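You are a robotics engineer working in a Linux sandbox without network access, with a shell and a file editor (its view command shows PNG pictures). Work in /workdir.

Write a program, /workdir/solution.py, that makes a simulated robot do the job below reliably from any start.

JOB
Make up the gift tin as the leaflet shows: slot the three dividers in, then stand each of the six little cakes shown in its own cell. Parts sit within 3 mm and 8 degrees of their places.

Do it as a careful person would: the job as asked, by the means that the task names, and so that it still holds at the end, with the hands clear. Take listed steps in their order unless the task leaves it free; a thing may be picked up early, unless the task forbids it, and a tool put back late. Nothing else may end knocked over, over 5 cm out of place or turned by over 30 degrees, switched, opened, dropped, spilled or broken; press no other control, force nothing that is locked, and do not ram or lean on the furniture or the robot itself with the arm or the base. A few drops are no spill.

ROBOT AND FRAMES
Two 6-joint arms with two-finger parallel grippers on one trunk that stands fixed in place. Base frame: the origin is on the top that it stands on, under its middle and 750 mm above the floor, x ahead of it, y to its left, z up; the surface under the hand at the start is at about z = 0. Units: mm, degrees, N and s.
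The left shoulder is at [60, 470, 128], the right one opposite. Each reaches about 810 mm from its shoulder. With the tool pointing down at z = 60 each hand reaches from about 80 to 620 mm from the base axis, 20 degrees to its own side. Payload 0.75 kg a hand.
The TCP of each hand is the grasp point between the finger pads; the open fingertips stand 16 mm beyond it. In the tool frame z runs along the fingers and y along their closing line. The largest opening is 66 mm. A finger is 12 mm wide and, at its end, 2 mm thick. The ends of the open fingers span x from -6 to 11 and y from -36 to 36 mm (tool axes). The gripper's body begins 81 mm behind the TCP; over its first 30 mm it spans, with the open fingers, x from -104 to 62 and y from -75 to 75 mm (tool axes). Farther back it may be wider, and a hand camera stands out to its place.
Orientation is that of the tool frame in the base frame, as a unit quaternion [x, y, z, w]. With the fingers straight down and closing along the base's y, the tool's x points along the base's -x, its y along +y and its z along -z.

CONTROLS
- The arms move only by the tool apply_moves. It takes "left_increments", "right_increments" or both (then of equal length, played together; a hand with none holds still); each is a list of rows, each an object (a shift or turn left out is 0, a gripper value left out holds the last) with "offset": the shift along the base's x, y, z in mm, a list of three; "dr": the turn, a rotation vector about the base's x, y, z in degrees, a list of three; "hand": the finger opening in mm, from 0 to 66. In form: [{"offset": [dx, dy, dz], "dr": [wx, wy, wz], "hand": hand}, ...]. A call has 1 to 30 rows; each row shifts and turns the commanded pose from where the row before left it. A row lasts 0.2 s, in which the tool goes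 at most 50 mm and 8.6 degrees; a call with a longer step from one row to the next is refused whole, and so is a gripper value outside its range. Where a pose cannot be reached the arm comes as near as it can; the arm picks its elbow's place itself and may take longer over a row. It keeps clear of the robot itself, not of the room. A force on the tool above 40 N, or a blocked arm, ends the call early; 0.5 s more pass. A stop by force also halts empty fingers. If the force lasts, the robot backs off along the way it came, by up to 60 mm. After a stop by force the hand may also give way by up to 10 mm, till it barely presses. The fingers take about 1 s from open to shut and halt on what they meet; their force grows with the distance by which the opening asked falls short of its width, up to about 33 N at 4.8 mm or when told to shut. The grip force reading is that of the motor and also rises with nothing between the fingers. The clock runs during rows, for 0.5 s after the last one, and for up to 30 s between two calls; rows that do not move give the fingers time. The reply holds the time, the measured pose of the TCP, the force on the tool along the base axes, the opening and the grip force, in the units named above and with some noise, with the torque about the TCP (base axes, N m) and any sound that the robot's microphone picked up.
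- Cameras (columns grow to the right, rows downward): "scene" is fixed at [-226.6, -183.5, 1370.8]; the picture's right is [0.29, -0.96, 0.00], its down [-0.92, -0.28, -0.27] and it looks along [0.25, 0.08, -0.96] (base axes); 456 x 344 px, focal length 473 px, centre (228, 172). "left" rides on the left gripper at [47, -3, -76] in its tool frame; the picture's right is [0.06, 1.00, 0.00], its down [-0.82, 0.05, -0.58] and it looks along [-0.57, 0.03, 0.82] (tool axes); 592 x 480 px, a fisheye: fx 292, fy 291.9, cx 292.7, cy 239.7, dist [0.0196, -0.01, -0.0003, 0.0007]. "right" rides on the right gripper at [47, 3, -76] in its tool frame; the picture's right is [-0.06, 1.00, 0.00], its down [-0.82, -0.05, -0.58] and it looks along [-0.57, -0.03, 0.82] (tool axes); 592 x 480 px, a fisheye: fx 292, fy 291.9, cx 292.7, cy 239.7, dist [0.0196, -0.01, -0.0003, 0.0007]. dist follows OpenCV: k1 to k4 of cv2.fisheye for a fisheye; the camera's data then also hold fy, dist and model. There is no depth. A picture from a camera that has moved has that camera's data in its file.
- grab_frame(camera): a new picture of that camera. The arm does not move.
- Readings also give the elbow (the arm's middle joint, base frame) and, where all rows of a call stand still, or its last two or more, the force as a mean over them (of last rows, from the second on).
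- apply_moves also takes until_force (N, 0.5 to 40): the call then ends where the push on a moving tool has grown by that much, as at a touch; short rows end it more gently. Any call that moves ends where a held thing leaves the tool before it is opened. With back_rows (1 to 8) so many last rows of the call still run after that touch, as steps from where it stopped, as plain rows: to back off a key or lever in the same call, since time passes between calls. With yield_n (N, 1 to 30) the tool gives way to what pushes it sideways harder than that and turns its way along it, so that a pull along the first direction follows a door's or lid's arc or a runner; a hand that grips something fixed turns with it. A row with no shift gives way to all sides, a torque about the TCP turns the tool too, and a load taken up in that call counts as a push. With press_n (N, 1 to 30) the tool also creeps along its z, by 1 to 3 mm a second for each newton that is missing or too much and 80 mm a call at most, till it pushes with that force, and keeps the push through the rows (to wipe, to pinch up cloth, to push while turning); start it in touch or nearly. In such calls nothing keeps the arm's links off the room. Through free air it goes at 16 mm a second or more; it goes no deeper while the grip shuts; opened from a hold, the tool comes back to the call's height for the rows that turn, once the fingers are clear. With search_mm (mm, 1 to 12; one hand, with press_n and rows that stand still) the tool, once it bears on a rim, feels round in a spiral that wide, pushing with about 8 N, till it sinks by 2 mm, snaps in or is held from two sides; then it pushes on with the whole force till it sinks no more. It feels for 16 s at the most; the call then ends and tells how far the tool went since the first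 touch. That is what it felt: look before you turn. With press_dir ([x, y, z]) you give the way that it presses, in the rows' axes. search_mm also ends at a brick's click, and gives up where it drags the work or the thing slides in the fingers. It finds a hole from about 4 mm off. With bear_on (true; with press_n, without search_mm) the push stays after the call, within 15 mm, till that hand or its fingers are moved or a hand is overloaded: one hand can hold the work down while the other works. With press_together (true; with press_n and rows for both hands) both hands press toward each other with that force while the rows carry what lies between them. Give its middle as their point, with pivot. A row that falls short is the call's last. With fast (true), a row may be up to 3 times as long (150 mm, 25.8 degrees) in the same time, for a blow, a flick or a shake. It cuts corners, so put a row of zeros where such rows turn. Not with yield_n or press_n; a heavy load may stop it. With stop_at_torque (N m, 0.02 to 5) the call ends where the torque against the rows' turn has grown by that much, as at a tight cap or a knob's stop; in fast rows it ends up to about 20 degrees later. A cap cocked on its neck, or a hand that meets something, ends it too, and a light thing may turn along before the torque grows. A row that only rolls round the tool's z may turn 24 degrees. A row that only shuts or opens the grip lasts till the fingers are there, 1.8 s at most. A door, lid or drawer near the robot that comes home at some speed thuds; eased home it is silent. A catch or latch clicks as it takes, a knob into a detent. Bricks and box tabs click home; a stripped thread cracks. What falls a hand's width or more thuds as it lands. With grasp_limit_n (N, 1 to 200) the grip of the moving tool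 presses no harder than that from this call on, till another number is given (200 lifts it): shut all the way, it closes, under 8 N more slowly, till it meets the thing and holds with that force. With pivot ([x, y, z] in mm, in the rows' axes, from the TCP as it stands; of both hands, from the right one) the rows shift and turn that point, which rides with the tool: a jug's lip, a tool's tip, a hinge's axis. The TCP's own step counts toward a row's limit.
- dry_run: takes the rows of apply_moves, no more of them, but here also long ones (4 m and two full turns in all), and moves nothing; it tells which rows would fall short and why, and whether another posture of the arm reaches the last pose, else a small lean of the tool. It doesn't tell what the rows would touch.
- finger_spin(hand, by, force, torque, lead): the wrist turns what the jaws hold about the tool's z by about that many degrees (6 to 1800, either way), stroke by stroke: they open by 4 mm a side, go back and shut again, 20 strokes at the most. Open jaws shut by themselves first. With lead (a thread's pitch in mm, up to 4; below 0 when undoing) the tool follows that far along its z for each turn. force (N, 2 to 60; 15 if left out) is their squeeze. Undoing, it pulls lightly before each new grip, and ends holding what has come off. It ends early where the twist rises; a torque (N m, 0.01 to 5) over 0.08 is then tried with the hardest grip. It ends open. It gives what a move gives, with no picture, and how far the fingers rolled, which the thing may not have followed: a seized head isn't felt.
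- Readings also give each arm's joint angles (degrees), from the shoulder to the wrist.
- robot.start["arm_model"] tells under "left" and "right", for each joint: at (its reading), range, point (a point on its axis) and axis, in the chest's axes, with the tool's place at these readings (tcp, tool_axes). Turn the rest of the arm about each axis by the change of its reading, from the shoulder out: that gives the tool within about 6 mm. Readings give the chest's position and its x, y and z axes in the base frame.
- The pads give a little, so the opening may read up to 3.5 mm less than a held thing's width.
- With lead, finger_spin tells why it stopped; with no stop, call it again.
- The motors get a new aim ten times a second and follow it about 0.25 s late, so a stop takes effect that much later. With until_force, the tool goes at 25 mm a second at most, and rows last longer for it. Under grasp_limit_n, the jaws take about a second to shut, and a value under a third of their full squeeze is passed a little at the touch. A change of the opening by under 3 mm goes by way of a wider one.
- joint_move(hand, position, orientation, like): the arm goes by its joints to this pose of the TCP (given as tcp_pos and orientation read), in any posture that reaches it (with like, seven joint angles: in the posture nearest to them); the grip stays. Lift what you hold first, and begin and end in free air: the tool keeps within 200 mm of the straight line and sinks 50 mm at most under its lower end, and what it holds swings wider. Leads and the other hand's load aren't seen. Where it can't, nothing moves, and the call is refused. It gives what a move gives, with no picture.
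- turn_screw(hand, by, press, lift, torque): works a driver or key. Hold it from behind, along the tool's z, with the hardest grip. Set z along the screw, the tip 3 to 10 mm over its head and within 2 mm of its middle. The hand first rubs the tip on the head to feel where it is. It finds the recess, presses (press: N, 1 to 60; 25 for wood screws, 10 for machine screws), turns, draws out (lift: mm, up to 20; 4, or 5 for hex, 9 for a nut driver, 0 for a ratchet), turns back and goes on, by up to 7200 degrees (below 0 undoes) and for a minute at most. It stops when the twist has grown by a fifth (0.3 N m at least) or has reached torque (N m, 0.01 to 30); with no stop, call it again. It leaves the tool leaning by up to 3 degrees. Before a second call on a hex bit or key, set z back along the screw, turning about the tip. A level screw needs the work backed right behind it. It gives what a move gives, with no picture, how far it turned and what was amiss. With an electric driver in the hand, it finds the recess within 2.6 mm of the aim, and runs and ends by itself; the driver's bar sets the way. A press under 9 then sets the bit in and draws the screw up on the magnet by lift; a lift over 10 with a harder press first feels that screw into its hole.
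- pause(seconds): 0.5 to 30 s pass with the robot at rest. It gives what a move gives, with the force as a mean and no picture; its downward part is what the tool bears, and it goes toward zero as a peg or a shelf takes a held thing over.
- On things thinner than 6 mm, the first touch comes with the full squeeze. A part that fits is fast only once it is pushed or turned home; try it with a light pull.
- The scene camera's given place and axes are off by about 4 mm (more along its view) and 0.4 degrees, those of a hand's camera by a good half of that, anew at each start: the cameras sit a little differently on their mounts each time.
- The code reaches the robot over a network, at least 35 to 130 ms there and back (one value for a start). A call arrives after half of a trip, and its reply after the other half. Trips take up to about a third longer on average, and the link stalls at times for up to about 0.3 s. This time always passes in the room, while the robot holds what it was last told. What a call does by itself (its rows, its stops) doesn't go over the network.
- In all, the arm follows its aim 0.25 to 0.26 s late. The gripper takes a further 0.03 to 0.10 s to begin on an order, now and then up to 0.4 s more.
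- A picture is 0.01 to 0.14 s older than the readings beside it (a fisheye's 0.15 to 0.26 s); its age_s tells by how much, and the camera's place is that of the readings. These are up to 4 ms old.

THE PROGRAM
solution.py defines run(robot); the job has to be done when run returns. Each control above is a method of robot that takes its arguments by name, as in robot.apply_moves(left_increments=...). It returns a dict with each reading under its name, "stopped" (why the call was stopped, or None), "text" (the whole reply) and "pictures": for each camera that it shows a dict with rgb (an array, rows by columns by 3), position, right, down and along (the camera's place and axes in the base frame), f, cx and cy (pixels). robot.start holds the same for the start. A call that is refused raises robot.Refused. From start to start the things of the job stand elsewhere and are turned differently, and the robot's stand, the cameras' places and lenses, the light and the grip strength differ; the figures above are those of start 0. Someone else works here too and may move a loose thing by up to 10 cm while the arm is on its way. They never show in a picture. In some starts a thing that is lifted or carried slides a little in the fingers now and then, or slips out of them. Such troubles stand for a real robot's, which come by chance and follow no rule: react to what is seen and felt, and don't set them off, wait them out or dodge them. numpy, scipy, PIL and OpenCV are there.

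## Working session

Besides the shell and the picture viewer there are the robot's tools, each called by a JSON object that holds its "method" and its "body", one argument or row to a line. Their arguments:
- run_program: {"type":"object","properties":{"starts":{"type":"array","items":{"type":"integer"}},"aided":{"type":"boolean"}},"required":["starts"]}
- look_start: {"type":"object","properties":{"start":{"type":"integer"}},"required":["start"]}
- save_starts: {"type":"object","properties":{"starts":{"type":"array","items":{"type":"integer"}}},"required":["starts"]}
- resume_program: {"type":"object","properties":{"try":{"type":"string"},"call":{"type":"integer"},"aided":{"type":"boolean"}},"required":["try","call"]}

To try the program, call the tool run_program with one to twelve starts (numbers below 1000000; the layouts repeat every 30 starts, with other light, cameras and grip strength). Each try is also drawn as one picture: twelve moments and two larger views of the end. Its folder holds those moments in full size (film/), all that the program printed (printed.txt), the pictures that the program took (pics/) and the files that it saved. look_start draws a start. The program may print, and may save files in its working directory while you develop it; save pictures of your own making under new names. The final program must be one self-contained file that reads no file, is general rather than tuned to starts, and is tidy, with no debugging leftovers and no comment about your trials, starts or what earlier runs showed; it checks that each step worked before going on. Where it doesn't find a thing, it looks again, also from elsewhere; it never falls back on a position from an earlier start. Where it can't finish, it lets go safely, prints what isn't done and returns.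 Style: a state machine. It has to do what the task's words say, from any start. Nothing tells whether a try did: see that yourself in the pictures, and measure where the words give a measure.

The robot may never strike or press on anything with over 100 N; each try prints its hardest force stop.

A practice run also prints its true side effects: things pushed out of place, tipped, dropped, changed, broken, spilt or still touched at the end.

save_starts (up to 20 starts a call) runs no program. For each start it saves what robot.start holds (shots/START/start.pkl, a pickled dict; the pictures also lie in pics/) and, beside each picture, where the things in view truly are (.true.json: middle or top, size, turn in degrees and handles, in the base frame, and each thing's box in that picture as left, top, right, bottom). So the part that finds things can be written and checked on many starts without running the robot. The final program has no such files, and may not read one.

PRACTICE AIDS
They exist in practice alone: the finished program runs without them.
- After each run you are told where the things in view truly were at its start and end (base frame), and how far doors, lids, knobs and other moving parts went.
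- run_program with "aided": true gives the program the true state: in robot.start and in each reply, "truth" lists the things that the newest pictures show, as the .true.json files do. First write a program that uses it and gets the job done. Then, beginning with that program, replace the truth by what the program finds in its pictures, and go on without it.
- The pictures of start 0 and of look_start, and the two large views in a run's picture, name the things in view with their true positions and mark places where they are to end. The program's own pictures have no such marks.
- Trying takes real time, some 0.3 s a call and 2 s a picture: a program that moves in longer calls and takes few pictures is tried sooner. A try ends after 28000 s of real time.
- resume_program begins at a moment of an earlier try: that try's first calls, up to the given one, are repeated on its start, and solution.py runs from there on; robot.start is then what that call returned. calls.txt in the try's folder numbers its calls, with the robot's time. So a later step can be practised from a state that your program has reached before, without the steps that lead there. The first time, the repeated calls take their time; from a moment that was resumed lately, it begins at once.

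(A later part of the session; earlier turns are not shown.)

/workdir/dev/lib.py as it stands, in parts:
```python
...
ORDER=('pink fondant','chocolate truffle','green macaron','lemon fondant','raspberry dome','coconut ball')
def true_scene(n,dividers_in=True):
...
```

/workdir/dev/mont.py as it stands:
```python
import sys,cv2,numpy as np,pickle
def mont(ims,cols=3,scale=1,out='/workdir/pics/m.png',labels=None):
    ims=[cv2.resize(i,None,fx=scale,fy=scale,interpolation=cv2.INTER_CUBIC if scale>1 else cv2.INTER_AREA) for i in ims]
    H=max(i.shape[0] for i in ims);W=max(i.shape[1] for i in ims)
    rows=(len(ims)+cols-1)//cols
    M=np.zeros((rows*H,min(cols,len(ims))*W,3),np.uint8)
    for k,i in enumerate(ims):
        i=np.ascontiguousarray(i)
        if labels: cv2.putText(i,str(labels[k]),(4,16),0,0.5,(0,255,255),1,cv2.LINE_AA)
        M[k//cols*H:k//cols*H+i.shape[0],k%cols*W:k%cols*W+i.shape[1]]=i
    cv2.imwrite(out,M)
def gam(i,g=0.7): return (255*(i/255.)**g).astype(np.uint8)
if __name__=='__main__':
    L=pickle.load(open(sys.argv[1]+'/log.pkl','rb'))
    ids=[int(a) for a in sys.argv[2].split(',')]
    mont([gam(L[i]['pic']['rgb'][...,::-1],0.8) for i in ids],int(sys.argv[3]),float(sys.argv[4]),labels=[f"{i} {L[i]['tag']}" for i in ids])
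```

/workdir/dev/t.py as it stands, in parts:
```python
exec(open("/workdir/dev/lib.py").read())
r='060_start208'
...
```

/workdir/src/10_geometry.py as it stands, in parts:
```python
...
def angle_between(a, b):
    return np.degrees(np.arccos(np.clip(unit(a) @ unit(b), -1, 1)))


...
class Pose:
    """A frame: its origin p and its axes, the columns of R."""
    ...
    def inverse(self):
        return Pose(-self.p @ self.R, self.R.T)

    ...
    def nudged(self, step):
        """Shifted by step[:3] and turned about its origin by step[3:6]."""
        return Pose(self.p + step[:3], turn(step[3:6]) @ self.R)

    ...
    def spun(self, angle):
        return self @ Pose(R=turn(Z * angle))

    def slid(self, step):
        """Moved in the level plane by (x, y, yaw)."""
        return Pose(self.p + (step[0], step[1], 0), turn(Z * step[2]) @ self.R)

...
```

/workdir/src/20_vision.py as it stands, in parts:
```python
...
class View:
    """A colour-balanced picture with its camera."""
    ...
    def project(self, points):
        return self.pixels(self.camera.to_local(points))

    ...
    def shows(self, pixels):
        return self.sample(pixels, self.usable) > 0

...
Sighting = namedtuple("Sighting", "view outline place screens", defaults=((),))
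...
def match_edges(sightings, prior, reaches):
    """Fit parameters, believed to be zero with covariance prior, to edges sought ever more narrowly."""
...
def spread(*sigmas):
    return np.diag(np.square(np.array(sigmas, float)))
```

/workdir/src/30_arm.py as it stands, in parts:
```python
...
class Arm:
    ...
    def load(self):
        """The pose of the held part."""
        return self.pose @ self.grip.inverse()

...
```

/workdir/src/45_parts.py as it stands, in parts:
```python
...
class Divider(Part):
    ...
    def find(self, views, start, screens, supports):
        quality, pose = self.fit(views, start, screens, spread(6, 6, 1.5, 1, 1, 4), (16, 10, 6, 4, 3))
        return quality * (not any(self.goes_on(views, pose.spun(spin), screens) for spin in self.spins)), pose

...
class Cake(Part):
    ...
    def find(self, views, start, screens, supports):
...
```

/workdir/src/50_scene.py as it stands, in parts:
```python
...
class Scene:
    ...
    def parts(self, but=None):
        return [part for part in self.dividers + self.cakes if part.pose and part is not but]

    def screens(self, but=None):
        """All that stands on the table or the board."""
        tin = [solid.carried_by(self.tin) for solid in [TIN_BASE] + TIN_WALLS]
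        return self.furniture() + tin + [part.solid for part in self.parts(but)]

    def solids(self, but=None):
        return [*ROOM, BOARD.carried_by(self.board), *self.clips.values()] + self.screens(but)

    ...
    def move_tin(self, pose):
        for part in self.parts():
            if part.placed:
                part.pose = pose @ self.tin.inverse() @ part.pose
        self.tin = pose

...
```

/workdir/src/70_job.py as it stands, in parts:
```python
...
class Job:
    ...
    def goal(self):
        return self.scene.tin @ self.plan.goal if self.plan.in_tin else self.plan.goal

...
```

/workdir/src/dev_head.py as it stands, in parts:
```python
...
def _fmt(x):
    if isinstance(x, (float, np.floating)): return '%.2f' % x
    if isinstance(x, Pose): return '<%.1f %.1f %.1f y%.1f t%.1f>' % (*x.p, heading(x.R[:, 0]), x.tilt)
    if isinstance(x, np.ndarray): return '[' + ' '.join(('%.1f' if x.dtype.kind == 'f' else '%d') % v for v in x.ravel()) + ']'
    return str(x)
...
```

{"method": "run_program", "body": {
  "starts": [322,323,324,325,326,327,328,329,330,331,332,333]
}}

```text
start 322: the program ran to its end; ended at 952 s after 421 calls; force stops 0; side effects: none; picture: runs/062_start322/film.png
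truly, at the start (base frame, mm): long divider middle [240.0, 70.0, 21.0], turned -180.0 degrees; short divider middle [240.0, 120.0, 21.0], turned -180.0 degrees; short divider middle [240.0, 170.0, 21.0], turned -180.0 degrees; pink fondant cake middle [168.0, -372.0, 24.0], turned 108.0 degrees; chocolate truffle middle [231.0, -283.0, 25.0], turned 96.0 degrees; green macaron middle [312.0, -306.0, 23.0], turned 81.0 degrees; lemon fondant cake middle [97.0, -184.0, 20.0], turned 115.0 degrees; raspberry dome middle [95.0, -273.0, 20.0], turned 156.0 degrees; coconut ball middle [342.0, -146.0, 25.0], turned 144.0 degrees; gift tin middle [240.0, -95.0, 22.0], turned -90.0 degrees; blue pastry board middle [240.0, -95.0, 9.0], turned -90.0 degrees; gift tin leaflet middle [509.0, -55.0, 133.0], turned -92.0 degrees; apricot dome middle [312.0, -240.0, 24.0], turned 72.0 degrees; purple macaron middle [168.0, -240.0, 23.0], turned 90.0 degrees
truly, at the end (base frame, mm): long divider middle [239.0, -100.0, 25.0], turned 91.0 degrees; short divider middle [240.0, -129.0, 25.0], turned -179.0 degrees; short divider middle [238.0, -70.0, 25.0], turned -179.0 degrees; pink fondant cake middle [268.0, -39.0, 28.0], turned 91.0 degrees; chocolate truffle middle [269.0, -99.0, 29.0], turned 7.0 degrees; green macaron middle [268.0, -159.0, 27.0], turned -10.0 degrees; lemon fondant cake middle [208.0, -40.0, 28.0], turned 90.0 degrees; raspberry dome middle [209.0, -100.0, 28.0], turned 112.0 degrees; coconut ball middle [210.0, -160.0, 29.0], turned 79.0 degrees; apricot dome middle [312.0, -240.0, 24.0], turned 72.0 degrees; purple macaron middle [168.0, -240.0, 23.0], turned 90.0 degrees; gift tin middle [239.0, -100.0, 22.0], turned -89.0 degrees; blue pastry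 board middle [240.0, -95.0, 9.0], turned -90.0 degrees; gift tin leaflet middle [509.0, -55.0, 133.0], turned -92.0 degrees
truly, parts that move: light switch rocker turns from -7 (shut) to 7 (open) degrees: 7 at the start, 7 to 7 on the way, 7 at the end
pick: the lemon fondant is no longer where it was
The gift tin is made up.

start 323: the program ran to its end; ended at 918 s after 391 calls; force stops 0; side effects: none; picture: runs/062_start323/film.png
truly, at the start (base frame, mm): long divider middle [190.0, 170.0, 21.0], turned -180.0 degrees; short divider middle [190.0, 220.0, 21.0], turned -180.0 degrees; short divider middle [190.0, 270.0, 21.0], turned -180.0 degrees; pink fondant cake middle [118.0, -272.0, 24.0], turned 108.0 degrees; chocolate truffle middle [66.0, -86.0, 25.0], turned 6.0 degrees; green macaron middle [124.0, -192.0, 23.0], turned -179.0 degrees; lemon fondant cake middle [262.0, -272.0, 24.0], turned 90.0 degrees; raspberry dome middle [189.0, -208.0, 24.0], turned -87.0 degrees; coconut ball middle [295.0, -19.0, 25.0], turned -18.0 degrees; apricot dome middle [262.0, -140.0, 24.0], turned 72.0 degrees; gift tin leaflet middle [464.0, 29.0, 133.0], turned -90.0 degrees; gift tin middle [190.0, 5.0, 22.0], turned -90.0 degrees; blue pastry board middle [190.0, 5.0, 9.0], turned -90.0 degrees; purple macaron middle [118.0, -140.0, 23.0], turned 90.0 degrees
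truly, at the end (base frame, mm): long divider middle [190.0, 6.0, 25.0], turned 90.0 degrees; short divider middle [190.0, -24.0, 25.0], turned 0.0 degrees; short divider middle [189.0, 36.0, 25.0], turned -180.0 degrees; pink fondant cake middle [219.0, 66.0, 28.0], turned 92.0 degrees; chocolate truffle middle [219.0, 5.0, 29.0], turned -38.0 degrees; green macaron middle [219.0, -52.0, 27.0], turned 61.0 degrees; lemon fondant cake middle [160.0, 64.0, 28.0], turned -88.0 degrees; raspberry dome middle [160.0, 7.0, 28.0], turned 169.0 degrees; coconut ball middle [161.0, -54.0, 29.0], turned 27.0 degrees; apricot dome middle [262.0, -140.0, 24.0], turned 72.0 degrees; purple macaron middle [118.0, -140.0, 23.0], turned 90.0 degrees
truly, parts that move: light switch rocker turns from -7 (shut) to 7 (open) degrees: 7 at the start, 7 to 7 on the way, 7 at the end
The gift tin is made up.

start 324: the program ran to its end; ended at 846 s after 359 calls; force stops 0; side effects: none; picture: runs/062_start324/film.png
truly, at the start (base frame, mm): long divider middle [290.0, 170.0, 21.0], turned -180.0 degrees; short divider middle [290.0, 220.0, 21.0], turned -180.0 degrees; short divider middle [290.0, 270.0, 21.0], turned -180.0 degrees; pink fondant cake middle [218.0, -272.0, 24.0], turned 108.0 degrees; chocolate truffle middle [165.0, -99.0, 25.0], turned -113.0 degrees; green macaron middle [303.0, -128.0, 23.0], turned 179.0 degrees; lemon fondant cake middle [126.0, -192.0, 16.0], turned 7.0 degrees; raspberry dome middle [379.0, -198.0, 24.0], turned 147.0 degrees; coconut ball middle [290.0, -272.0, 25.0], turned 99.0 degrees; apricot dome middle [362.0, -140.0, 24.0], turned 72.0 degrees; gift tin middle [290.0, 5.0, 22.0], turned -90.0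 degrees; blue pastry board middle [290.0, 5.0, 9.0], turned -90.0 degrees; purple macaron middle [218.0, -140.0, 23.0], turned 90.0 degrees; gift tin leaflet middle [553.0, 30.0, 133.0], turned -92.0 degrees
truly, at the end (base frame, mm): long divider middle [292.0, 4.0, 25.0], turned 90.0 degrees; short divider middle [292.0, -26.0, 25.0], turned 180.0 degrees; short divider middle [292.0, 34.0, 25.0], turned 180.0 degrees; pink fondant cake middle [321.0, 63.0, 28.0], turned 89.0 degrees; chocolate truffle middle [321.0, 5.0, 29.0], turned -147.0 degrees; green macaron middle [321.0, -55.0, 27.0], turned 14.0 degrees; lemon fondant cake middle [263.0, 64.0, 28.0], turned 90.0 degrees; raspberry dome middle [262.0, 4.0, 28.0], turned 132.0 degrees; coconut ball middle [263.0, -54.0, 29.0], turned 147.0 degrees; purple macaron middle [218.0, -140.0, 23.0], turned 90.0 degrees; apricot dome middle [362.0, -140.0, 24.0], turned 72.0 degrees
The gift tin is made up.

start 325: the program ran to its end; ended at 1106 s after 488 calls; force stops 0; side effects: none; picture: runs/062_start325/film.png
truly, at the start (base frame, mm): long divider middle [340.0, 120.0, 21.0], turned -180.0 degrees; short divider middle [340.0, 170.0, 21.0], turned -180.0 degrees; short divider middle [340.0, 220.0, 21.0], turned -180.0 degrees; pink fondant cake middle [268.0, -322.0, 24.0], turned 108.0 degrees; chocolate truffle middle [340.0, -190.0, 25.0], turned 81.0 degrees; green macaron middle [427.0, -246.0, 23.0], turned 166.0 degrees; lemon fondant cake middle [248.0, -118.0, 24.0], turned 92.0 degrees; raspberry dome middle [194.0, -214.0, 16.0], turned 149.0 degrees; coconut ball middle [119.0, -29.0, 17.0], turned 92.0 degrees; purple macaron middle [268.0, -190.0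, 23.0], turned 90.0 degrees; gift tin middle [340.0, -45.0, 22.0], turned -90.0 degrees; blue pastry board middle [340.0, -45.0, 9.0], turned -90.0 degrees; apricot dome middle [412.0, -190.0, 24.0], turned 72.0 degrees; gift tin leaflet middle [607.0, 17.0, 133.0], turned -95.0 degrees
truly, at the end (base frame, mm): long divider middle [340.0, -44.0, 25.0], turned 90.0 degrees; short divider middle [340.0, -73.0, 25.0], turned 180.0 degrees; short divider middle [341.0, -15.0, 25.0], turned 180.0 degrees; pink fondant cake middle [371.0, 15.0, 28.0], turned -90.0 degrees; chocolate truffle middle [370.0, -43.0, 29.0], turned -9.0 degrees; green macaron middle [370.0, -103.0, 27.0], turned -30.0 degrees; lemon fondant cake middle [311.0, 15.0, 28.0], turned 88.0 degrees; raspberry dome middle [310.0, -43.0, 28.0], turned 104.0 degrees; coconut ball middle [311.0, -103.0, 29.0], turned -39.0 degrees; purple macaron middle [268.0, -190.0, 23.0], turned 90.0 degrees; apricot dome middle [412.0, -190.0, 24.0], turned 72.0 degrees; gift tin middle [340.0, -44.0, 22.0], turned -90.0 degrees; blue pastry board middle [340.0, -45.0, 9.0], turned -90.0 degrees
carry: right arm: stopped in row 7 (right hand): the held thing left the tool; the commanded pose is now the measured one
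carry: right arm: stopped in row 9 (right hand): the held thing left the tool; the commanded pose is now the measured one
The gift tin is made up.

start 326: the program ran to its end; ended at 1002 s after 459 calls; force stops 0; side effects: none; picture: runs/062_start326/film.png
truly, at the start (base frame, mm): long divider middle [340.0, 120.0, 21.0], turned -180.0 degrees; short divider middle [340.0, 170.0, 21.0], turned -180.0 degrees; short divider middle [340.0, 220.0, 21.0], turned -180.0 degrees; pink fondant cake middle [268.0, -322.0, 24.0], turned 108.0 degrees; chocolate truffle middle [351.0, -193.0, 25.0], turned 48.0 degrees; green macaron middle [382.0, -251.0, 23.0], turned -6.0 degrees; lemon fondant cake middle [439.0, -103.0, 24.0], turned 173.0 degrees; raspberry dome middle [226.0, -253.0, 24.0], turned 134.0 degrees; coconut ball middle [177.0, -158.0, 16.0], turned 85.0 degrees; purple macaron middle [268.0, -190.0, 23.0], turned 90.0 degrees; apricot dome middle [412.0, -190.0, 24.0], turned 72.0 degrees; gift tin middle [340.0, -45.0, 22.0], turned -90.0 degrees; blue pastry board middle [340.0, -45.0, 9.0], turned -90.0 degrees; gift tin leaflet middle [594.0, 10.0, 133.0], turned -91.0 degrees
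truly, at the end (base frame, mm): long divider middle [338.0, -50.0, 25.0], turned 91.0 degrees; short divider middle [339.0, -80.0, 25.0], turned -179.0 degrees; short divider middle [338.0, -21.0, 25.0], turned 1.0 degrees; pink fondant cake middle [369.0, 10.0, 28.0], turned -88.0 degrees; chocolate truffle middle [368.0, -51.0, 29.0], turned -27.0 degrees; green macaron middle [368.0, -109.0, 27.0], turned -169.0 degrees; lemon fondant cake middle [309.0, 7.0, 28.0], turned 90.0 degrees; raspberry dome middle [308.0, -51.0, 28.0], turned 34.0 degrees; coconut ball middle [309.0, -110.0, 29.0], turned -33.0 degrees; purple macaron middle [268.0, -190.0, 23.0], turned 90.0 degrees; apricot dome middle [412.0, -190.0, 24.0], turned 72.0 degrees; gift tin middle [338.0, -51.0, 22.0], turned -89.0 degrees; blue pastry board middle [340.0, -45.0, 9.0], turned -90.0 degrees
The gift tin is made up.

start 327: the program ran to its end; ended at 846 s after 378 calls; force stops 0; side effects: none; picture: runs/062_start327/film.png
truly, at the start (base frame, mm): long divider middle [240.0, 120.0, 21.0], turned -180.0 degrees; short divider middle [240.0, 170.0, 21.0], turned -180.0 degrees; short divider middle [240.0, 220.0, 21.0], turned -180.0 degrees; pink fondant cake middle [319.0, -248.0, 24.0], turned 40.0 degrees; chocolate truffle middle [240.0, -190.0, 25.0], turned 81.0 degrees; green macaron middle [74.0, -51.0, 15.0], turned -85.0 degrees; lemon fondant cake middle [312.0, -322.0, 24.0], turned 90.0 degrees; raspberry dome middle [95.0, -249.0, 19.0], turned -143.0 degrees; coconut ball middle [260.0, -249.0, 25.0], turned 96.0 degrees; gift tin middle [240.0, -45.0, 22.0], turned -90.0 degrees; apricot dome middle [312.0, -190.0, 24.0], turned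 72.0 degrees; blue pastry board middle [240.0, -45.0, 9.0], turned -90.0 degrees; gift tin leaflet middle [504.0, -42.0, 133.0], turned -90.0 degrees; purple macaron middle [168.0, -190.0, 23.0], turned 90.0 degrees
truly, at the end (base frame, mm): long divider middle [240.0, -45.0, 25.0], turned 90.0 degrees; short divider middle [240.0, -75.0, 25.0], turned 0.0 degrees; short divider middle [240.0, -16.0, 25.0], turned -180.0 degrees; pink fondant cake middle [269.0, 14.0, 28.0], turned 90.0 degrees; chocolate truffle middle [269.0, -44.0, 29.0], turned -26.0 degrees; green macaron middle [269.0, -104.0, 27.0], turned -56.0 degrees; lemon fondant cake middle [211.0, 15.0, 28.0], turned 91.0 degrees; raspberry dome middle [211.0, -45.0, 28.0], turned -160.0 degrees; coconut ball middle [211.0, -104.0, 29.0], turned 6.0 degrees; apricot dome middle [312.0, -190.0, 24.0], turned 72.0 degrees; purple macaron middle [168.0, -190.0, 23.0], turned 90.0 degrees; gift tin middle [240.0, -45.0, 22.0], turned -90.0 degrees; blue pastry board middle [240.0, -45.0, 9.0], turned -90.0 degrees
truly, parts that move: light switch rocker turns from -7 (shut) to 7 (open) degrees: 7 at the start, 7 to 7 on the way, 7 at the end
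The gift tin is made up.

start 328: the program ran to its end; ended at 1290 s after 611 calls; force stops 0; side effects: none; picture: runs/062_start328/film.png
truly, at the start (base frame, mm): long divider middle [340.0, 120.0, 21.0], turned -180.0 degrees; short divider middle [340.0, 170.0, 21.0], turned -180.0 degrees; short divider middle [340.0, 220.0, 21.0], turned -180.0 degrees; pink fondant cake middle [196.0, -210.0, 19.0], turned -150.0 degrees; chocolate truffle middle [120.0, -43.0, 17.0], turned -73.0 degrees; green macaron middle [328.0, -254.0, 23.0], turned 4.0 degrees; lemon fondant cake middle [412.0, -322.0, 24.0], turned 90.0 degrees; raspberry dome middle [392.0, -245.0, 24.0], turned -5.0 degrees; coconut ball middle [344.0, -188.0, 25.0], turned 93.0 degrees; apricot dome middle [412.0, -190.0, 24.0], turned 72.0 degrees; purple macaron middle [268.0, -190.0, 23.0], turned 90.0 degrees; gift tin middle [340.0, -45.0, 22.0], turned -90.0 degrees; blue pastry board middle [340.0, -45.0, 9.0], turned -90.0 degrees; gift tin leaflet middle [599.0, -45.0, 133.0], turned -93.0 degrees
truly, at the end (base frame, mm): long divider middle [336.0, -45.0, 25.0], turned 90.0 degrees; short divider middle [336.0, -75.0, 25.0], turned -180.0 degrees; short divider middle [336.0, -16.0, 25.0], turned -180.0 degrees; pink fondant cake middle [365.0, 14.0, 28.0], turned 89.0 degrees; chocolate truffle middle [365.0, -46.0, 29.0], turned 152.0 degrees; green macaron middle [364.0, -106.0, 27.0], turned 4.0 degrees; lemon fondant cake middle [305.0, 14.0, 28.0], turned 90.0 degrees; raspberry dome middle [306.0, -47.0, 28.0], turned -80.0 degrees; coconut ball middle [306.0, -105.0, 29.0], turned -131.0 degrees; purple macaron middle [268.0, -190.0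, 23.0], turned 90.0 degrees; apricot dome middle [412.0, -190.0, 24.0], turned 72.0 degrees; gift tin middle [336.0, -46.0, 22.0], turned -90.0 degrees; blue pastry board middle [340.0, -45.0, 9.0], turned -90.0 degrees
pick: the lemon fondant is no longer where it was
carry: right arm: stopped in row 4 (right hand): the held thing left the tool; the commanded pose is now the measured one
The gift tin is made up.

start 329: the program ran to its end; ended at 893 s after 414 calls; force stops 0; side effects: none; picture: runs/062_start329/film.png
truly, at the start (base frame, mm): long divider middle [340.0, 120.0, 21.0], turned -180.0 degrees; short divider middle [340.0, 170.0, 21.0], turned -180.0 degrees; short divider middle [340.0, 220.0, 21.0], turned -180.0 degrees; pink fondant cake middle [153.0, -69.0, 16.0], turned 30.0 degrees; chocolate truffle middle [128.0, -160.0, 17.0], turned -170.0 degrees; green macaron middle [440.0, -87.0, 23.0], turned 41.0 degrees; lemon fondant cake middle [412.0, -322.0, 24.0], turned 90.0 degrees; raspberry dome middle [249.0, -238.0, 24.0], turned -84.0 degrees; coconut ball middle [323.0, -257.0, 25.0], turned 16.0 degrees; gift tin middle [340.0, -45.0, 22.0], turned -90.0 degrees; blue pastry board middle [340.0, -45.0, 9.0], turned -90.0 degrees; purple macaron middle [268.0, -190.0, 23.0], turned 90.0 degrees; gift tin leaflet middle [614.0, 41.0, 133.0], turned -88.0 degrees; apricot dome middle [412.0, -190.0, 24.0], turned 72.0 degrees
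truly, at the end (base frame, mm): long divider middle [339.0, -47.0, 25.0], turned 90.0 degrees; short divider middle [339.0, -76.0, 25.0], turned 180.0 degrees; short divider middle [339.0, -17.0, 25.0], turned 180.0 degrees; pink fondant cake middle [368.0, 13.0, 28.0], turned 90.0 degrees; chocolate truffle middle [369.0, -45.0, 29.0], turned 57.0 degrees; green macaron middle [368.0, -105.0, 27.0], turned -35.0 degrees; lemon fondant cake middle [309.0, 12.0, 28.0], turned 89.0 degrees; raspberry dome middle [309.0, -46.0, 28.0], turned -174.0 degrees; coconut ball middle [309.0, -106.0, 29.0], turned -77.0 degrees; purple macaron middle [268.0, -190.0, 23.0], turned 90.0 degrees; apricot dome middle [412.0, -190.0, 24.0], turned 72.0 degrees; gift tin middle [339.0, -46.0, 22.0], turned -90.0 degrees; blue pastry board middle [340.0, -45.0, 9.0], turned -90.0 degrees
The gift tin is made up.

start 330: the program ran to its end; ended at 822 s after 349 calls; force stops 0; side effects: none; picture: runs/062_start330/film.png
truly, at the start (base frame, mm): long divider middle [190.0, 120.0, 21.0], turned -180.0 degrees; short divider middle [190.0, 170.0, 21.0], turned -180.0 degrees; short divider middle [190.0, 220.0, 21.0], turned -180.0 degrees; pink fondant cake middle [91.0, -248.0, 24.0], turned 2.0 degrees; chocolate truffle middle [36.0, -137.0, 18.0], turned 28.0 degrees; green macaron middle [262.0, -256.0, 23.0], turned 81.0 degrees; lemon fondant cake middle [262.0, -322.0, 24.0], turned 90.0 degrees; raspberry dome middle [194.0, -193.0, 24.0], turned 165.0 degrees; coconut ball middle [188.0, -253.0, 25.0], turned -17.0 degrees; gift tin leaflet middle [451.0, -47.0, 133.0], turned -95.0 degrees; gift tin middle [190.0, -45.0, 22.0], turned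 -90.0 degrees; blue pastry board middle [190.0, -45.0, 9.0], turned -90.0 degrees; apricot dome middle [262.0, -190.0, 24.0], turned 72.0 degrees; purple macaron middle [118.0, -190.0, 23.0], turned 90.0 degrees
truly, at the end (base frame, mm): long divider middle [190.0, -49.0, 25.0], turned 90.0 degrees; short divider middle [190.0, -78.0, 25.0], turned 0.0 degrees; short divider middle [191.0, -19.0, 25.0], turned 180.0 degrees; pink fondant cake middle [219.0, 9.0, 28.0], turned -89.0 degrees; chocolate truffle middle [220.0, -47.0, 29.0], turned -20.0 degrees; green macaron middle [219.0, -107.0, 27.0], turned -9.0 degrees; lemon fondant cake middle [160.0, 12.0, 28.0], turned 90.0 degrees; raspberry dome middle [161.0, -48.0, 28.0], turned 60.0 degrees; coconut ball middle [161.0, -107.0, 29.0], turned -124.0 degrees; apricot dome middle [262.0, -190.0, 24.0], turned 72.0 degrees; purple macaron middle [118.0, -190.0, 23.0], turned 90.0 degrees; gift tin middle [190.0, -48.0, 22.0], turned -90.0 degrees; gift tin leaflet middle [451.0, -47.0, 133.0], turned -95.0 degrees; blue pastry board middle [190.0, -45.0, 9.0], turned -90.0 degrees
truly, parts that move: light switch rocker turns from -7 (shut) to 7 (open) degrees: 7 at the start, 7 to 7 on the way, 7 at the end
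The gift tin is made up.

start 331: the program ran to its end; ended at 777 s after 338 calls; force stops 0; side effects: none; picture: runs/062_start331/film.png
truly, at the start (base frame, mm): long divider middle [190.0, 170.0, 21.0], turned -180.0 degrees; short divider middle [190.0, 220.0, 21.0], turned -180.0 degrees; short divider middle [190.0, 270.0, 21.0], turned -180.0 degrees; pink fondant cake middle [204.0, -203.0, 24.0], turned -56.0 degrees; chocolate truffle middle [63.0, -169.0, 25.0], turned -105.0 degrees; green macaron middle [262.0, -206.0, 23.0], turned 81.0 degrees; lemon fondant cake middle [262.0, -272.0, 24.0], turned 90.0 degrees; raspberry dome middle [84.0, -67.0, 24.0], turned -94.0 degrees; coconut ball middle [190.0, -272.0, 25.0], turned 99.0 degrees; gift tin leaflet middle [453.0, 59.0, 133.0], turned -92.0 degrees; gift tin middle [190.0, 5.0, 22.0], turned -90.0 degrees; blue pastry board middle [190.0, 5.0, 9.0], turned -90.0 degrees; apricot dome middle [262.0, -140.0, 24.0], turned 72.0 degrees; purple macaron middle [118.0, -140.0, 23.0], turned 90.0 degrees
truly, at the end (base frame, mm): long divider middle [191.0, 0.0, 25.0], turned 90.0 degrees; short divider middle [192.0, -29.0, 25.0], turned 180.0 degrees; short divider middle [192.0, 30.0, 25.0], turned 180.0 degrees; pink fondant cake middle [220.0, 58.0, 28.0], turned -90.0 degrees; chocolate truffle middle [221.0, 0.0, 29.0], turned -135.0 degrees; green macaron middle [221.0, -58.0, 27.0], turned -9.0 degrees; lemon fondant cake middle [162.0, 59.0, 28.0], turned 90.0 degrees; raspberry dome middle [162.0, 1.0, 28.0], turned -94.0 degrees; coconut ball middle [162.0, -57.0, 29.0], turned -12.0 degrees; apricot dome middle [262.0, -140.0, 24.0], turned 72.0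 degrees; purple macaron middle [118.0, -140.0, 23.0], turned 90.0 degrees; gift tin leaflet middle [453.0, 59.0, 133.0], turned -92.0 degrees
truly, parts that move: light switch rocker turns from -7 (shut) to 7 (open) degrees: 7 at the start, 7 to 7 on the way, 7 at the end
The gift tin is made up.

start 332: the program ran to its end; ended at 923 s after 377 calls; force stops 0; side effects: none; picture: runs/062_start332/film.png
truly, at the start (base frame, mm): long divider middle [290.0, 170.0, 21.0], turned -180.0 degrees; short divider middle [290.0, 220.0, 21.0], turned -180.0 degrees; short divider middle [290.0, 270.0, 21.0], turned -180.0 degrees; pink fondant cake middle [92.0, -85.0, 16.0], turned 102.0 degrees; chocolate truffle middle [304.0, -183.0, 25.0], turned 12.0 degrees; green macaron middle [193.0, -3.0, 23.0], turned 158.0 degrees; lemon fondant cake middle [362.0, -272.0, 24.0], turned 90.0 degrees; raspberry dome middle [274.0, -124.0, 24.0], turned -92.0 degrees; coconut ball middle [395.0, -26.0, 25.0], turned -5.0 degrees; gift tin middle [290.0, 5.0, 22.0], turned -90.0 degrees; blue pastry board middle [290.0, 5.0, 9.0], turned -90.0 degrees; purple macaron middle [218.0, -140.0, 23.0], turned 90.0 degrees; apricot dome middle [362.0, -140.0, 24.0], turned 72.0 degrees; gift tin leaflet middle [570.0, -23.0, 133.0], turned -92.0 degrees
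truly, at the end (base frame, mm): long divider middle [290.0, 5.0, 25.0], turned 90.0 degrees; short divider middle [290.0, -24.0, 25.0], turned 180.0 degrees; short divider middle [289.0, 35.0, 25.0], turned 180.0 degrees; pink fondant cake middle [318.0, 64.0, 28.0], turned 89.0 degrees; chocolate truffle middle [319.0, 4.0, 29.0], turned -102.0 degrees; green macaron middle [319.0, -53.0, 27.0], turned 99.0 degrees; lemon fondant cake middle [260.0, 64.0, 28.0], turned -89.0 degrees; raspberry dome middle [260.0, 5.0, 28.0], turned 163.0 degrees; coconut ball middle [260.0, -54.0, 29.0], turned 11.0 degrees; purple macaron middle [218.0, -140.0, 23.0], turned 90.0 degrees; apricot dome middle [362.0, -140.0, 24.0], turned 72.0 degrees
pick: the coconut ball is no longer where it was
The gift tin is made up.

start 333: the program ran to its end; ended at 1026 s after 460 calls; force stops 0; side effects: none; picture: runs/062_start333/film.png
truly, at the start (base frame, mm): long divider middle [190.0, 170.0, 21.0], turned -180.0 degrees; short divider middle [190.0, 220.0, 21.0], turned -180.0 degrees; short divider middle [190.0, 270.0, 21.0], turned -180.0 degrees; pink fondant cake middle [118.0, -272.0, 24.0], turned 108.0 degrees; chocolate truffle middle [89.0, -211.0, 25.0], turned -179.0 degrees; green macaron middle [199.0, -204.0, 23.0], turned -114.0 degrees; lemon fondant cake middle [262.0, -272.0, 24.0], turned 90.0 degrees; raspberry dome middle [-60.0, -75.0, 16.0], turned 60.0 degrees; coconut ball middle [24.0, -83.0, 16.0], turned 94.0 degrees; gift tin leaflet middle [454.0, 96.0, 133.0], turned -95.0 degrees; apricot dome middle [262.0, -140.0, 24.0], turned 72.0 degrees; gift tin middle [190.0, 5.0, 22.0], turned -90.0 degrees; blue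 pastry board middle [190.0, 5.0, 9.0], turned -90.0 degrees; purple macaron middle [118.0, -140.0, 23.0], turned 90.0 degrees
truly, at the end (base frame, mm): long divider middle [191.0, 2.0, 25.0], turned 90.0 degrees; short divider middle [191.0, -27.0, 25.0], turned 0.0 degrees; short divider middle [191.0, 32.0, 25.0], turned -180.0 degrees; pink fondant cake middle [219.0, 61.0, 28.0], turned 91.0 degrees; chocolate truffle middle [221.0, 3.0, 29.0], turned 136.0 degrees; green macaron middle [221.0, -55.0, 27.0], turned 144.0 degrees; lemon fondant cake middle [162.0, 63.0, 28.0], turned 91.0 degrees; raspberry dome middle [161.0, 2.0, 28.0], turned 91.0 degrees; coconut ball middle [162.0, -57.0, 29.0], turned 102.0 degrees; apricot dome middle [262.0, -140.0, 24.0], turned 72.0 degrees; purple macaron middle [118.0, -140.0, 23.0], turned 90.0 degrees; gift tin leaflet middle [454.0, 96.0, 133.0], turned -95.0 degrees
truly, parts that move: light switch rocker turns from -7 (shut) to 7 (open) degrees: 7 at the start, 7 to 7 on the way, 7 at the end
The gift tin is made up.
```

```bash
cd /workdir && cat dev/ends.py; head -2 dev/ends050.txt; cat > dev/ends062.txt <<'E'
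322 239 -100 91 240 -129 -179 238 -70 -179 268 -39 91 269 -99 268 -159 208 -40 90 209 -100 210 -160 239 -100 -89
323 190 6 90 190 -24 0 189 36 -180 219 66 92 219 5 219 -52 160 64 -88 160 7 161 -54
324 292 4 90 292 -26 180 292 34 180 321 63 89 321 5 321 -55 263 64 90 262 4 263 -54
325 340 -44 90 340 -73 180 341 -15 180 371 15 -90 370 -43 370 -103 311 15 88 310 -43 311 -103 340 -44 -90
326 338 -50 91 339 -80 -179 338 -21 1 369 10 -88 368 -51 368 -109 309 7 90 308 -51 309 -110 338 -51 -89
327 240 -45 90 240 -75 0 240 -16 -180 269 14 90 269 -44 269 -104 211 15 91 211 -45 211 -104 240 -45 -90
328 336 -45 90 336 -75 -180 336 -16 -180 365 14 89 365 -46 364 -106 305 14 90 306 -47 306 -105 336 -46 -90
329 339 -47 90 339 -76 180 339 -17 180 368 13 90 369 -45 368 -105 309 12 89 309 -46 309 -106 339 -46 -90
330 190 -49 90 190 -78 0 191 -19 180 219 9 -89 220 -47 219 -107 160 12 90 161 -48 161 -107 190 -48 -90
331 191 0 90 192 -29 180 192 30 180 220 58 -90 221 0 221 -58 162 59 90 162 1 162 -57
332 290 5 90 290 -24 180 289 35 180 318 64 89 319 4 319 -53 260 64 -89 260 5 260 -54
333 191 2 90 191 -27 0 191 32 -180 219 61 91 221 3 221 -55 162 63 91 161 2 162 -57
E
python dev/ends.py dev/ends062.txt; cmp solution.py dev/final_v3.py && cmp solution.py runs/062_start333/solution.py && echo "solution.py is the tested file"
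```

```text
"""Errors from the end positions that run_program told: start, long x y yaw, short x y yaw (2), pink x y yaw, truffle, green, lemon x y yaw, rasp, coco"""
import sys, math, numpy as np
for line in open(sys.argv[1]):
    v=[float(t) for t in line.split()]
    if not v: continue
    s,(lx,ly,la),a,b,pk,tr,gr,le,ra,co=int(v[0]),v[1:4],v[4:7],v[7:10],v[10:13],v[13:15],v[15:17],v[17:20],v[20:22],v[22:24]
    c=np.mean([[lx,ly],a[:2],b[:2]],0) if len(v)<27 else np.array(v[24:26])
    yaw=(la if len(v)<27 else v[26]); yaw=(yaw)%180-90
    t=math.radians(yaw);R=np.array([[math.cos(t),-math.sin(t)],[math.sin(t),math.cos(t)]])
    cells=[(x,y) for x in(29.5,-29.5) for y in(59,0,-59)]
    e=[math.dist(p[:2],c+R@k) for p,k in zip((pk,tr,gr,le,ra,co),cells)]
    d=[math.dist(p[:2],c+R@k) for p,k in zip(([lx,ly],*sorted((a,b),key=lambda p:p[1])),((0,0),(0,-29.5),(0,29.5)))]
    w=lambda x:abs((x+90)%180-90)
    ang=[w(la-90-yaw),w(a[2]-yaw),w(b[2]-yaw),w(pk[2]-90-yaw),w(le[2]-90-yaw)]
    print(s,'dividers',np.round(d,1),'cakes',np.round(e,1),'worst %.1f mm %.0f deg'%(max(d+e),max(ang)))
310 190 5 89 190 -24 0 190 35 179 219 64 90 219 6 219 -54 161 66 89 161 6 160 -53
311 292 -93 90 292 -122 0 291 -64 0 319 -34 92 321 -92 321 -151 261 -35 92 262 -93 263 -152 291 -93 -90
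322 dividers [0.  0.7 0.7] cakes [1.6 0.7 1.6 1.6 0.7 0.7] worst 1.6 mm 1 deg
323 dividers [0.3 0.6 0.8] cakes [1.  1.  1.  1.  1.  1.3] worst 1.3 mm 2 deg
324 dividers [0.  0.5 0.5] cakes [0.5 1.1 0.5 1.1 0.5 1.1] worst 1.1 mm 1 deg
325 dividers [0.  0.5 1.1] cakes [1.5 1.1 0.5 0.5 1.1 0.5] worst 1.5 mm 2 deg
326 dividers [1.  0.7 0.7] cakes [2.9 0.7 0.7 1.6 0.7 0.7] worst 2.9 mm 1 deg
327 dividers [0.  0.5 0.5] cakes [0.5 1.1 0.5 1.1 0.5 0.5] worst 1.1 mm 1 deg
328 dividers [1.  0.5 0.5] cakes [1.1 0.5 1.8 1.8 1.1 0.5] worst 1.8 mm 1 deg
329 dividers [1.  0.5 0.5] cakes [0.5 1.1 0.5 1.1 0.5 1.1] worst 1.1 mm 1 deg
330 dividers [1.  0.5 1.1] cakes [2.1 1.1 0.5 1.1 0.5 0.5] worst 2.1 mm 1 deg
331 dividers [0.7 0.4 0.4] cakes [1.8 0.4 0.7 0.4 0.7 1.7] worst 1.8 mm 0 deg
332 dividers [0.5 0.4 0.7] cakes [1.2 1.3 0.7 0.4 0.4 0.4] worst 1.3 mm 1 deg
333 dividers [0.3 0.2 0.2] cakes [1.5 0.8 1.7 1.7 0.6 0.6] worst 1.7 mm 1 deg
solution.py is the tested file
```

View /workdir/runs/062_start328/film.png

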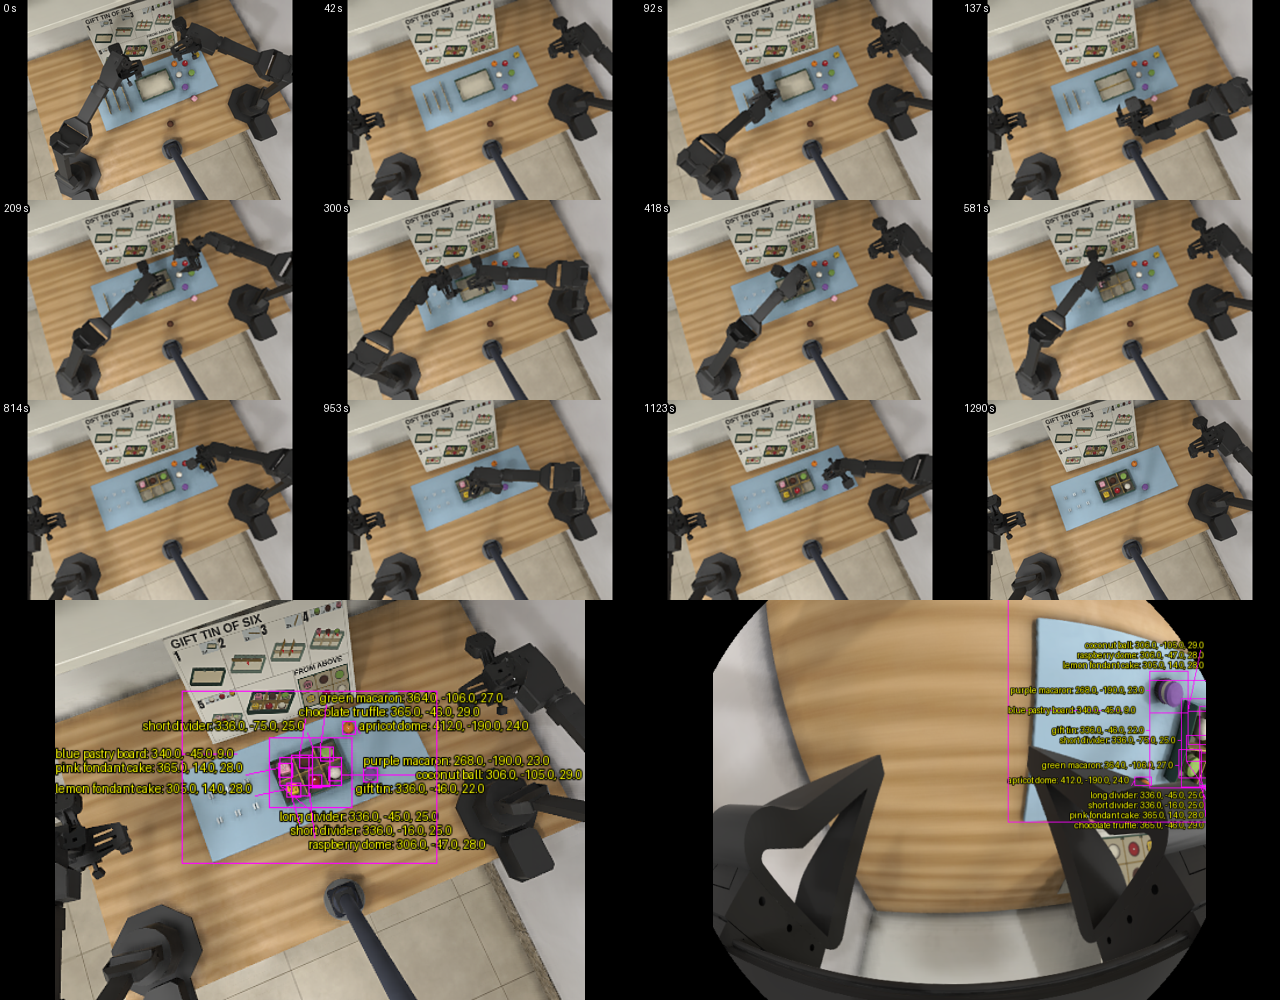

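```bash
cd /workdir && ls runs/062_start326/pics | tail -6; f=$(ls runs/062_start326/pics/*.json | tail -1); head -c 600 $f; echo; sed -n '/^class View/,/def project/p' src/20_vision.py; grep -n -A4 "def sighting" src/20_vision.py; sed -n '/^def true_scene/,/^def /p' dev/lib.py
```

```text
505_right.json
505_right.png
508_right.json
508_right.png
510_right.json
510_right.png
{"position": [314.7, -57.8, 214.4], "right": [0.9916, 0.125, -0.0336], "down": [0.1286, -0.9208, 0.3683], "along": [0.0151, -0.3695, -0.9291], "f": 292.0, "cx": 292.7, "cy": 239.7, "fy": 291.9, "dist": [0.0196, -0.01, -0.0003, 0.0007], "model": "fisheye", "age_s": 0.244}
class View:
    """A colour-balanced picture with its camera."""

    def __init__(self, picture, gain=None):
        self.focal = np.array([picture["f"], picture.get("fy", picture["f"])])
        self.centre = np.array([picture["cx"], picture["cy"]])
        self.fisheye = picture.get("dist")
        self.camera = camera_pose(picture)
        rgb = np.asarray(picture["rgb"], np.float32)
        self.gain = balance(cv2.blur(rgb, (5, 5))[::2, ::2].reshape(-1, 3), gain)
        self.rgb = developed(rgb, self.gain)
        self.burnt = ramp(np.median(rgb, -1), 244, 252)  # where too little of the colour is left
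        self.smooth = cv2.GaussianBlur(self.rgb, (0, 0), 0.8)
        self.usable = np.zeros(rgb.shape[:2], np.uint8)
        self.usable[3:-3, 3:-3] = 1
        self.screens = []  # the other arm, where it was when the picture was taken

    def distort(self, angle):
        return 1 + np.polyval(np.r_[self.fisheye[::-1], 0], angle ** 2)

    def pixels(self, points):
        """Where points given in the camera's own frame appear."""
        if self.fisheye is None:
            return points[..., :2] / np.maximum(points[..., 2:], 1) * self.focal + self.centre
        radius = np.linalg.norm(points[..., :2], axis=-1, keepdims=True) + 1e-9
        angle = np.arctan2(radius, points[..., 2:])
        return points[..., :2] * (angle * self.distort(angle) / radius) * self.focal + self.centre

    def project(self, points):
202:    def sighting(self, outline, place, screens=()):
203-        """Of a thing whose pose in the world is place(x)."""
204-        return Sighting(self, outline, lambda x: self.camera.inverse() @ place(x), screens)
205-
206-    def find_pattern(self, patches, middle, reach, yaws, step=4.0):
def true_scene(n,dividers_in=True):
    class R: start=shot(n)
    sc=Scene(R());T=shot_truth(n);sc.by={p.name:p for p in sc.cakes}
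    P=lambda t,z=None,dy=0:Pose((*t['centre'][:2],t['centre'][2] if z is None else z),turn(Z*(t['yaw']+dy)))
    sc.board=P(T['blue pastry board'],0,90);sc.tin=P(T['gift tin'],0,90)
    sc.leaflet=P(T['gift tin leaflet'],0,90)@Pose(X*-96)
    for c in sc.cakes:
        t=T.get(c.name) or T.get(c.name+' cake')
        if t: c.pose=P(t,16+8*(t['foot_top_z'][0]>4),90);c.true_tilt=t['tilt']
    for c,cell in zip(ORDER,CELLS): sc.by[c].place=cell
    for k,d in enumerate(sc.dividers):
        d.pose=sc.tin@Pose((0,165+50*k,21))
        if dividers_in:
            sc.clips[d]=Solid(d.pose.shifted(-Z*21),(d.length/2,7,18));d.pose=sc.tin@d.place;d.placed=True
    for a in sc.arms: set_arm(a,a.solve(a.home))
    return sc
def set_arm(a,q):
```

```bash
cd /workdir && cat > dev/t_end.py <<'E'
"""Measure the pink fondant against the tin in the pictures of a finished try."""
exec(open("/workdir/dev/lib.py").read())
run='runs/062_start326';tin=Pose((338,-51,0)).spun(1)
sc=true_scene(26);sc.move_tin(tin)
for n in ORDER: sc.by[n].pose=tin@sc.by[n].place
c=sc.by['pink fondant'];c.handled=True;goal=tin@c.place
for f in sorted(glob.glob(run+'/pics/*t.png'))[-45:]:
    pic=json.load(open(f[:-3]+'json'));pic['rgb']=cv2.imread(f)[...,::-1];v=View(pic)
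    if angle_between(v.camera.p-goal.p,Z)>35 or not v.shows(v.project(goal.p)[None]).all(): continue
    cam=v.camera;scr=[p.solid for p in sc.parts()]
    m=match_edges([Sighting(v,board_outline,lambda x:cam.nudged(x[3:]).inverse()@sc.board.slid(x),scr),Sighting(v,tin_outline,lambda x:cam.nudged(x[3:]).inverse()@tin,scr)],spread(2,2,1,8,8,5,3,3,3),(45,30,15,6,3))
    if m.found[1]<120: continue
    v.camera=cam.nudged(m.x[3:])
    q,p=c.find([v],goal,sc.screens(c),sc.solids(c))
    if q>1.2: print(f[-13:],m.found,m.sought,'q %.2f'%q,_fmt(goal.inverse()@p),'%.1f mm'%math.dist(p.p,goal.p))
E
python dev/t_end.py
```

```text
296_right.png [ 95 127] [131 211] q 1.38 <1.0 1.6 0.0 y2.6 t0.0> 1.9 mm
/403_left.png [ 80 188] [121 254] q 1.41 <1.0 1.0 0.1 y1.8 t0.0> 1.4 mm
421_right.png [ 58 130] [119 247] q 1.40 <1.5 1.0 0.0 y1.2 t0.0> 1.8 mm
439_right.png [ 92 188] [140 254] q 1.38 <1.1 1.2 0.1 y1.1 t0.0> 1.6 mm
508_right.png [ 87 181] [137 296] q 1.36 <0.7 1.3 0.1 y0.7 t0.0> 1.5 mm
510_right.png [ 81 162] [132 231] q 1.38 <1.1 1.2 0.1 y1.3 t0.0> 1.6 mm
```

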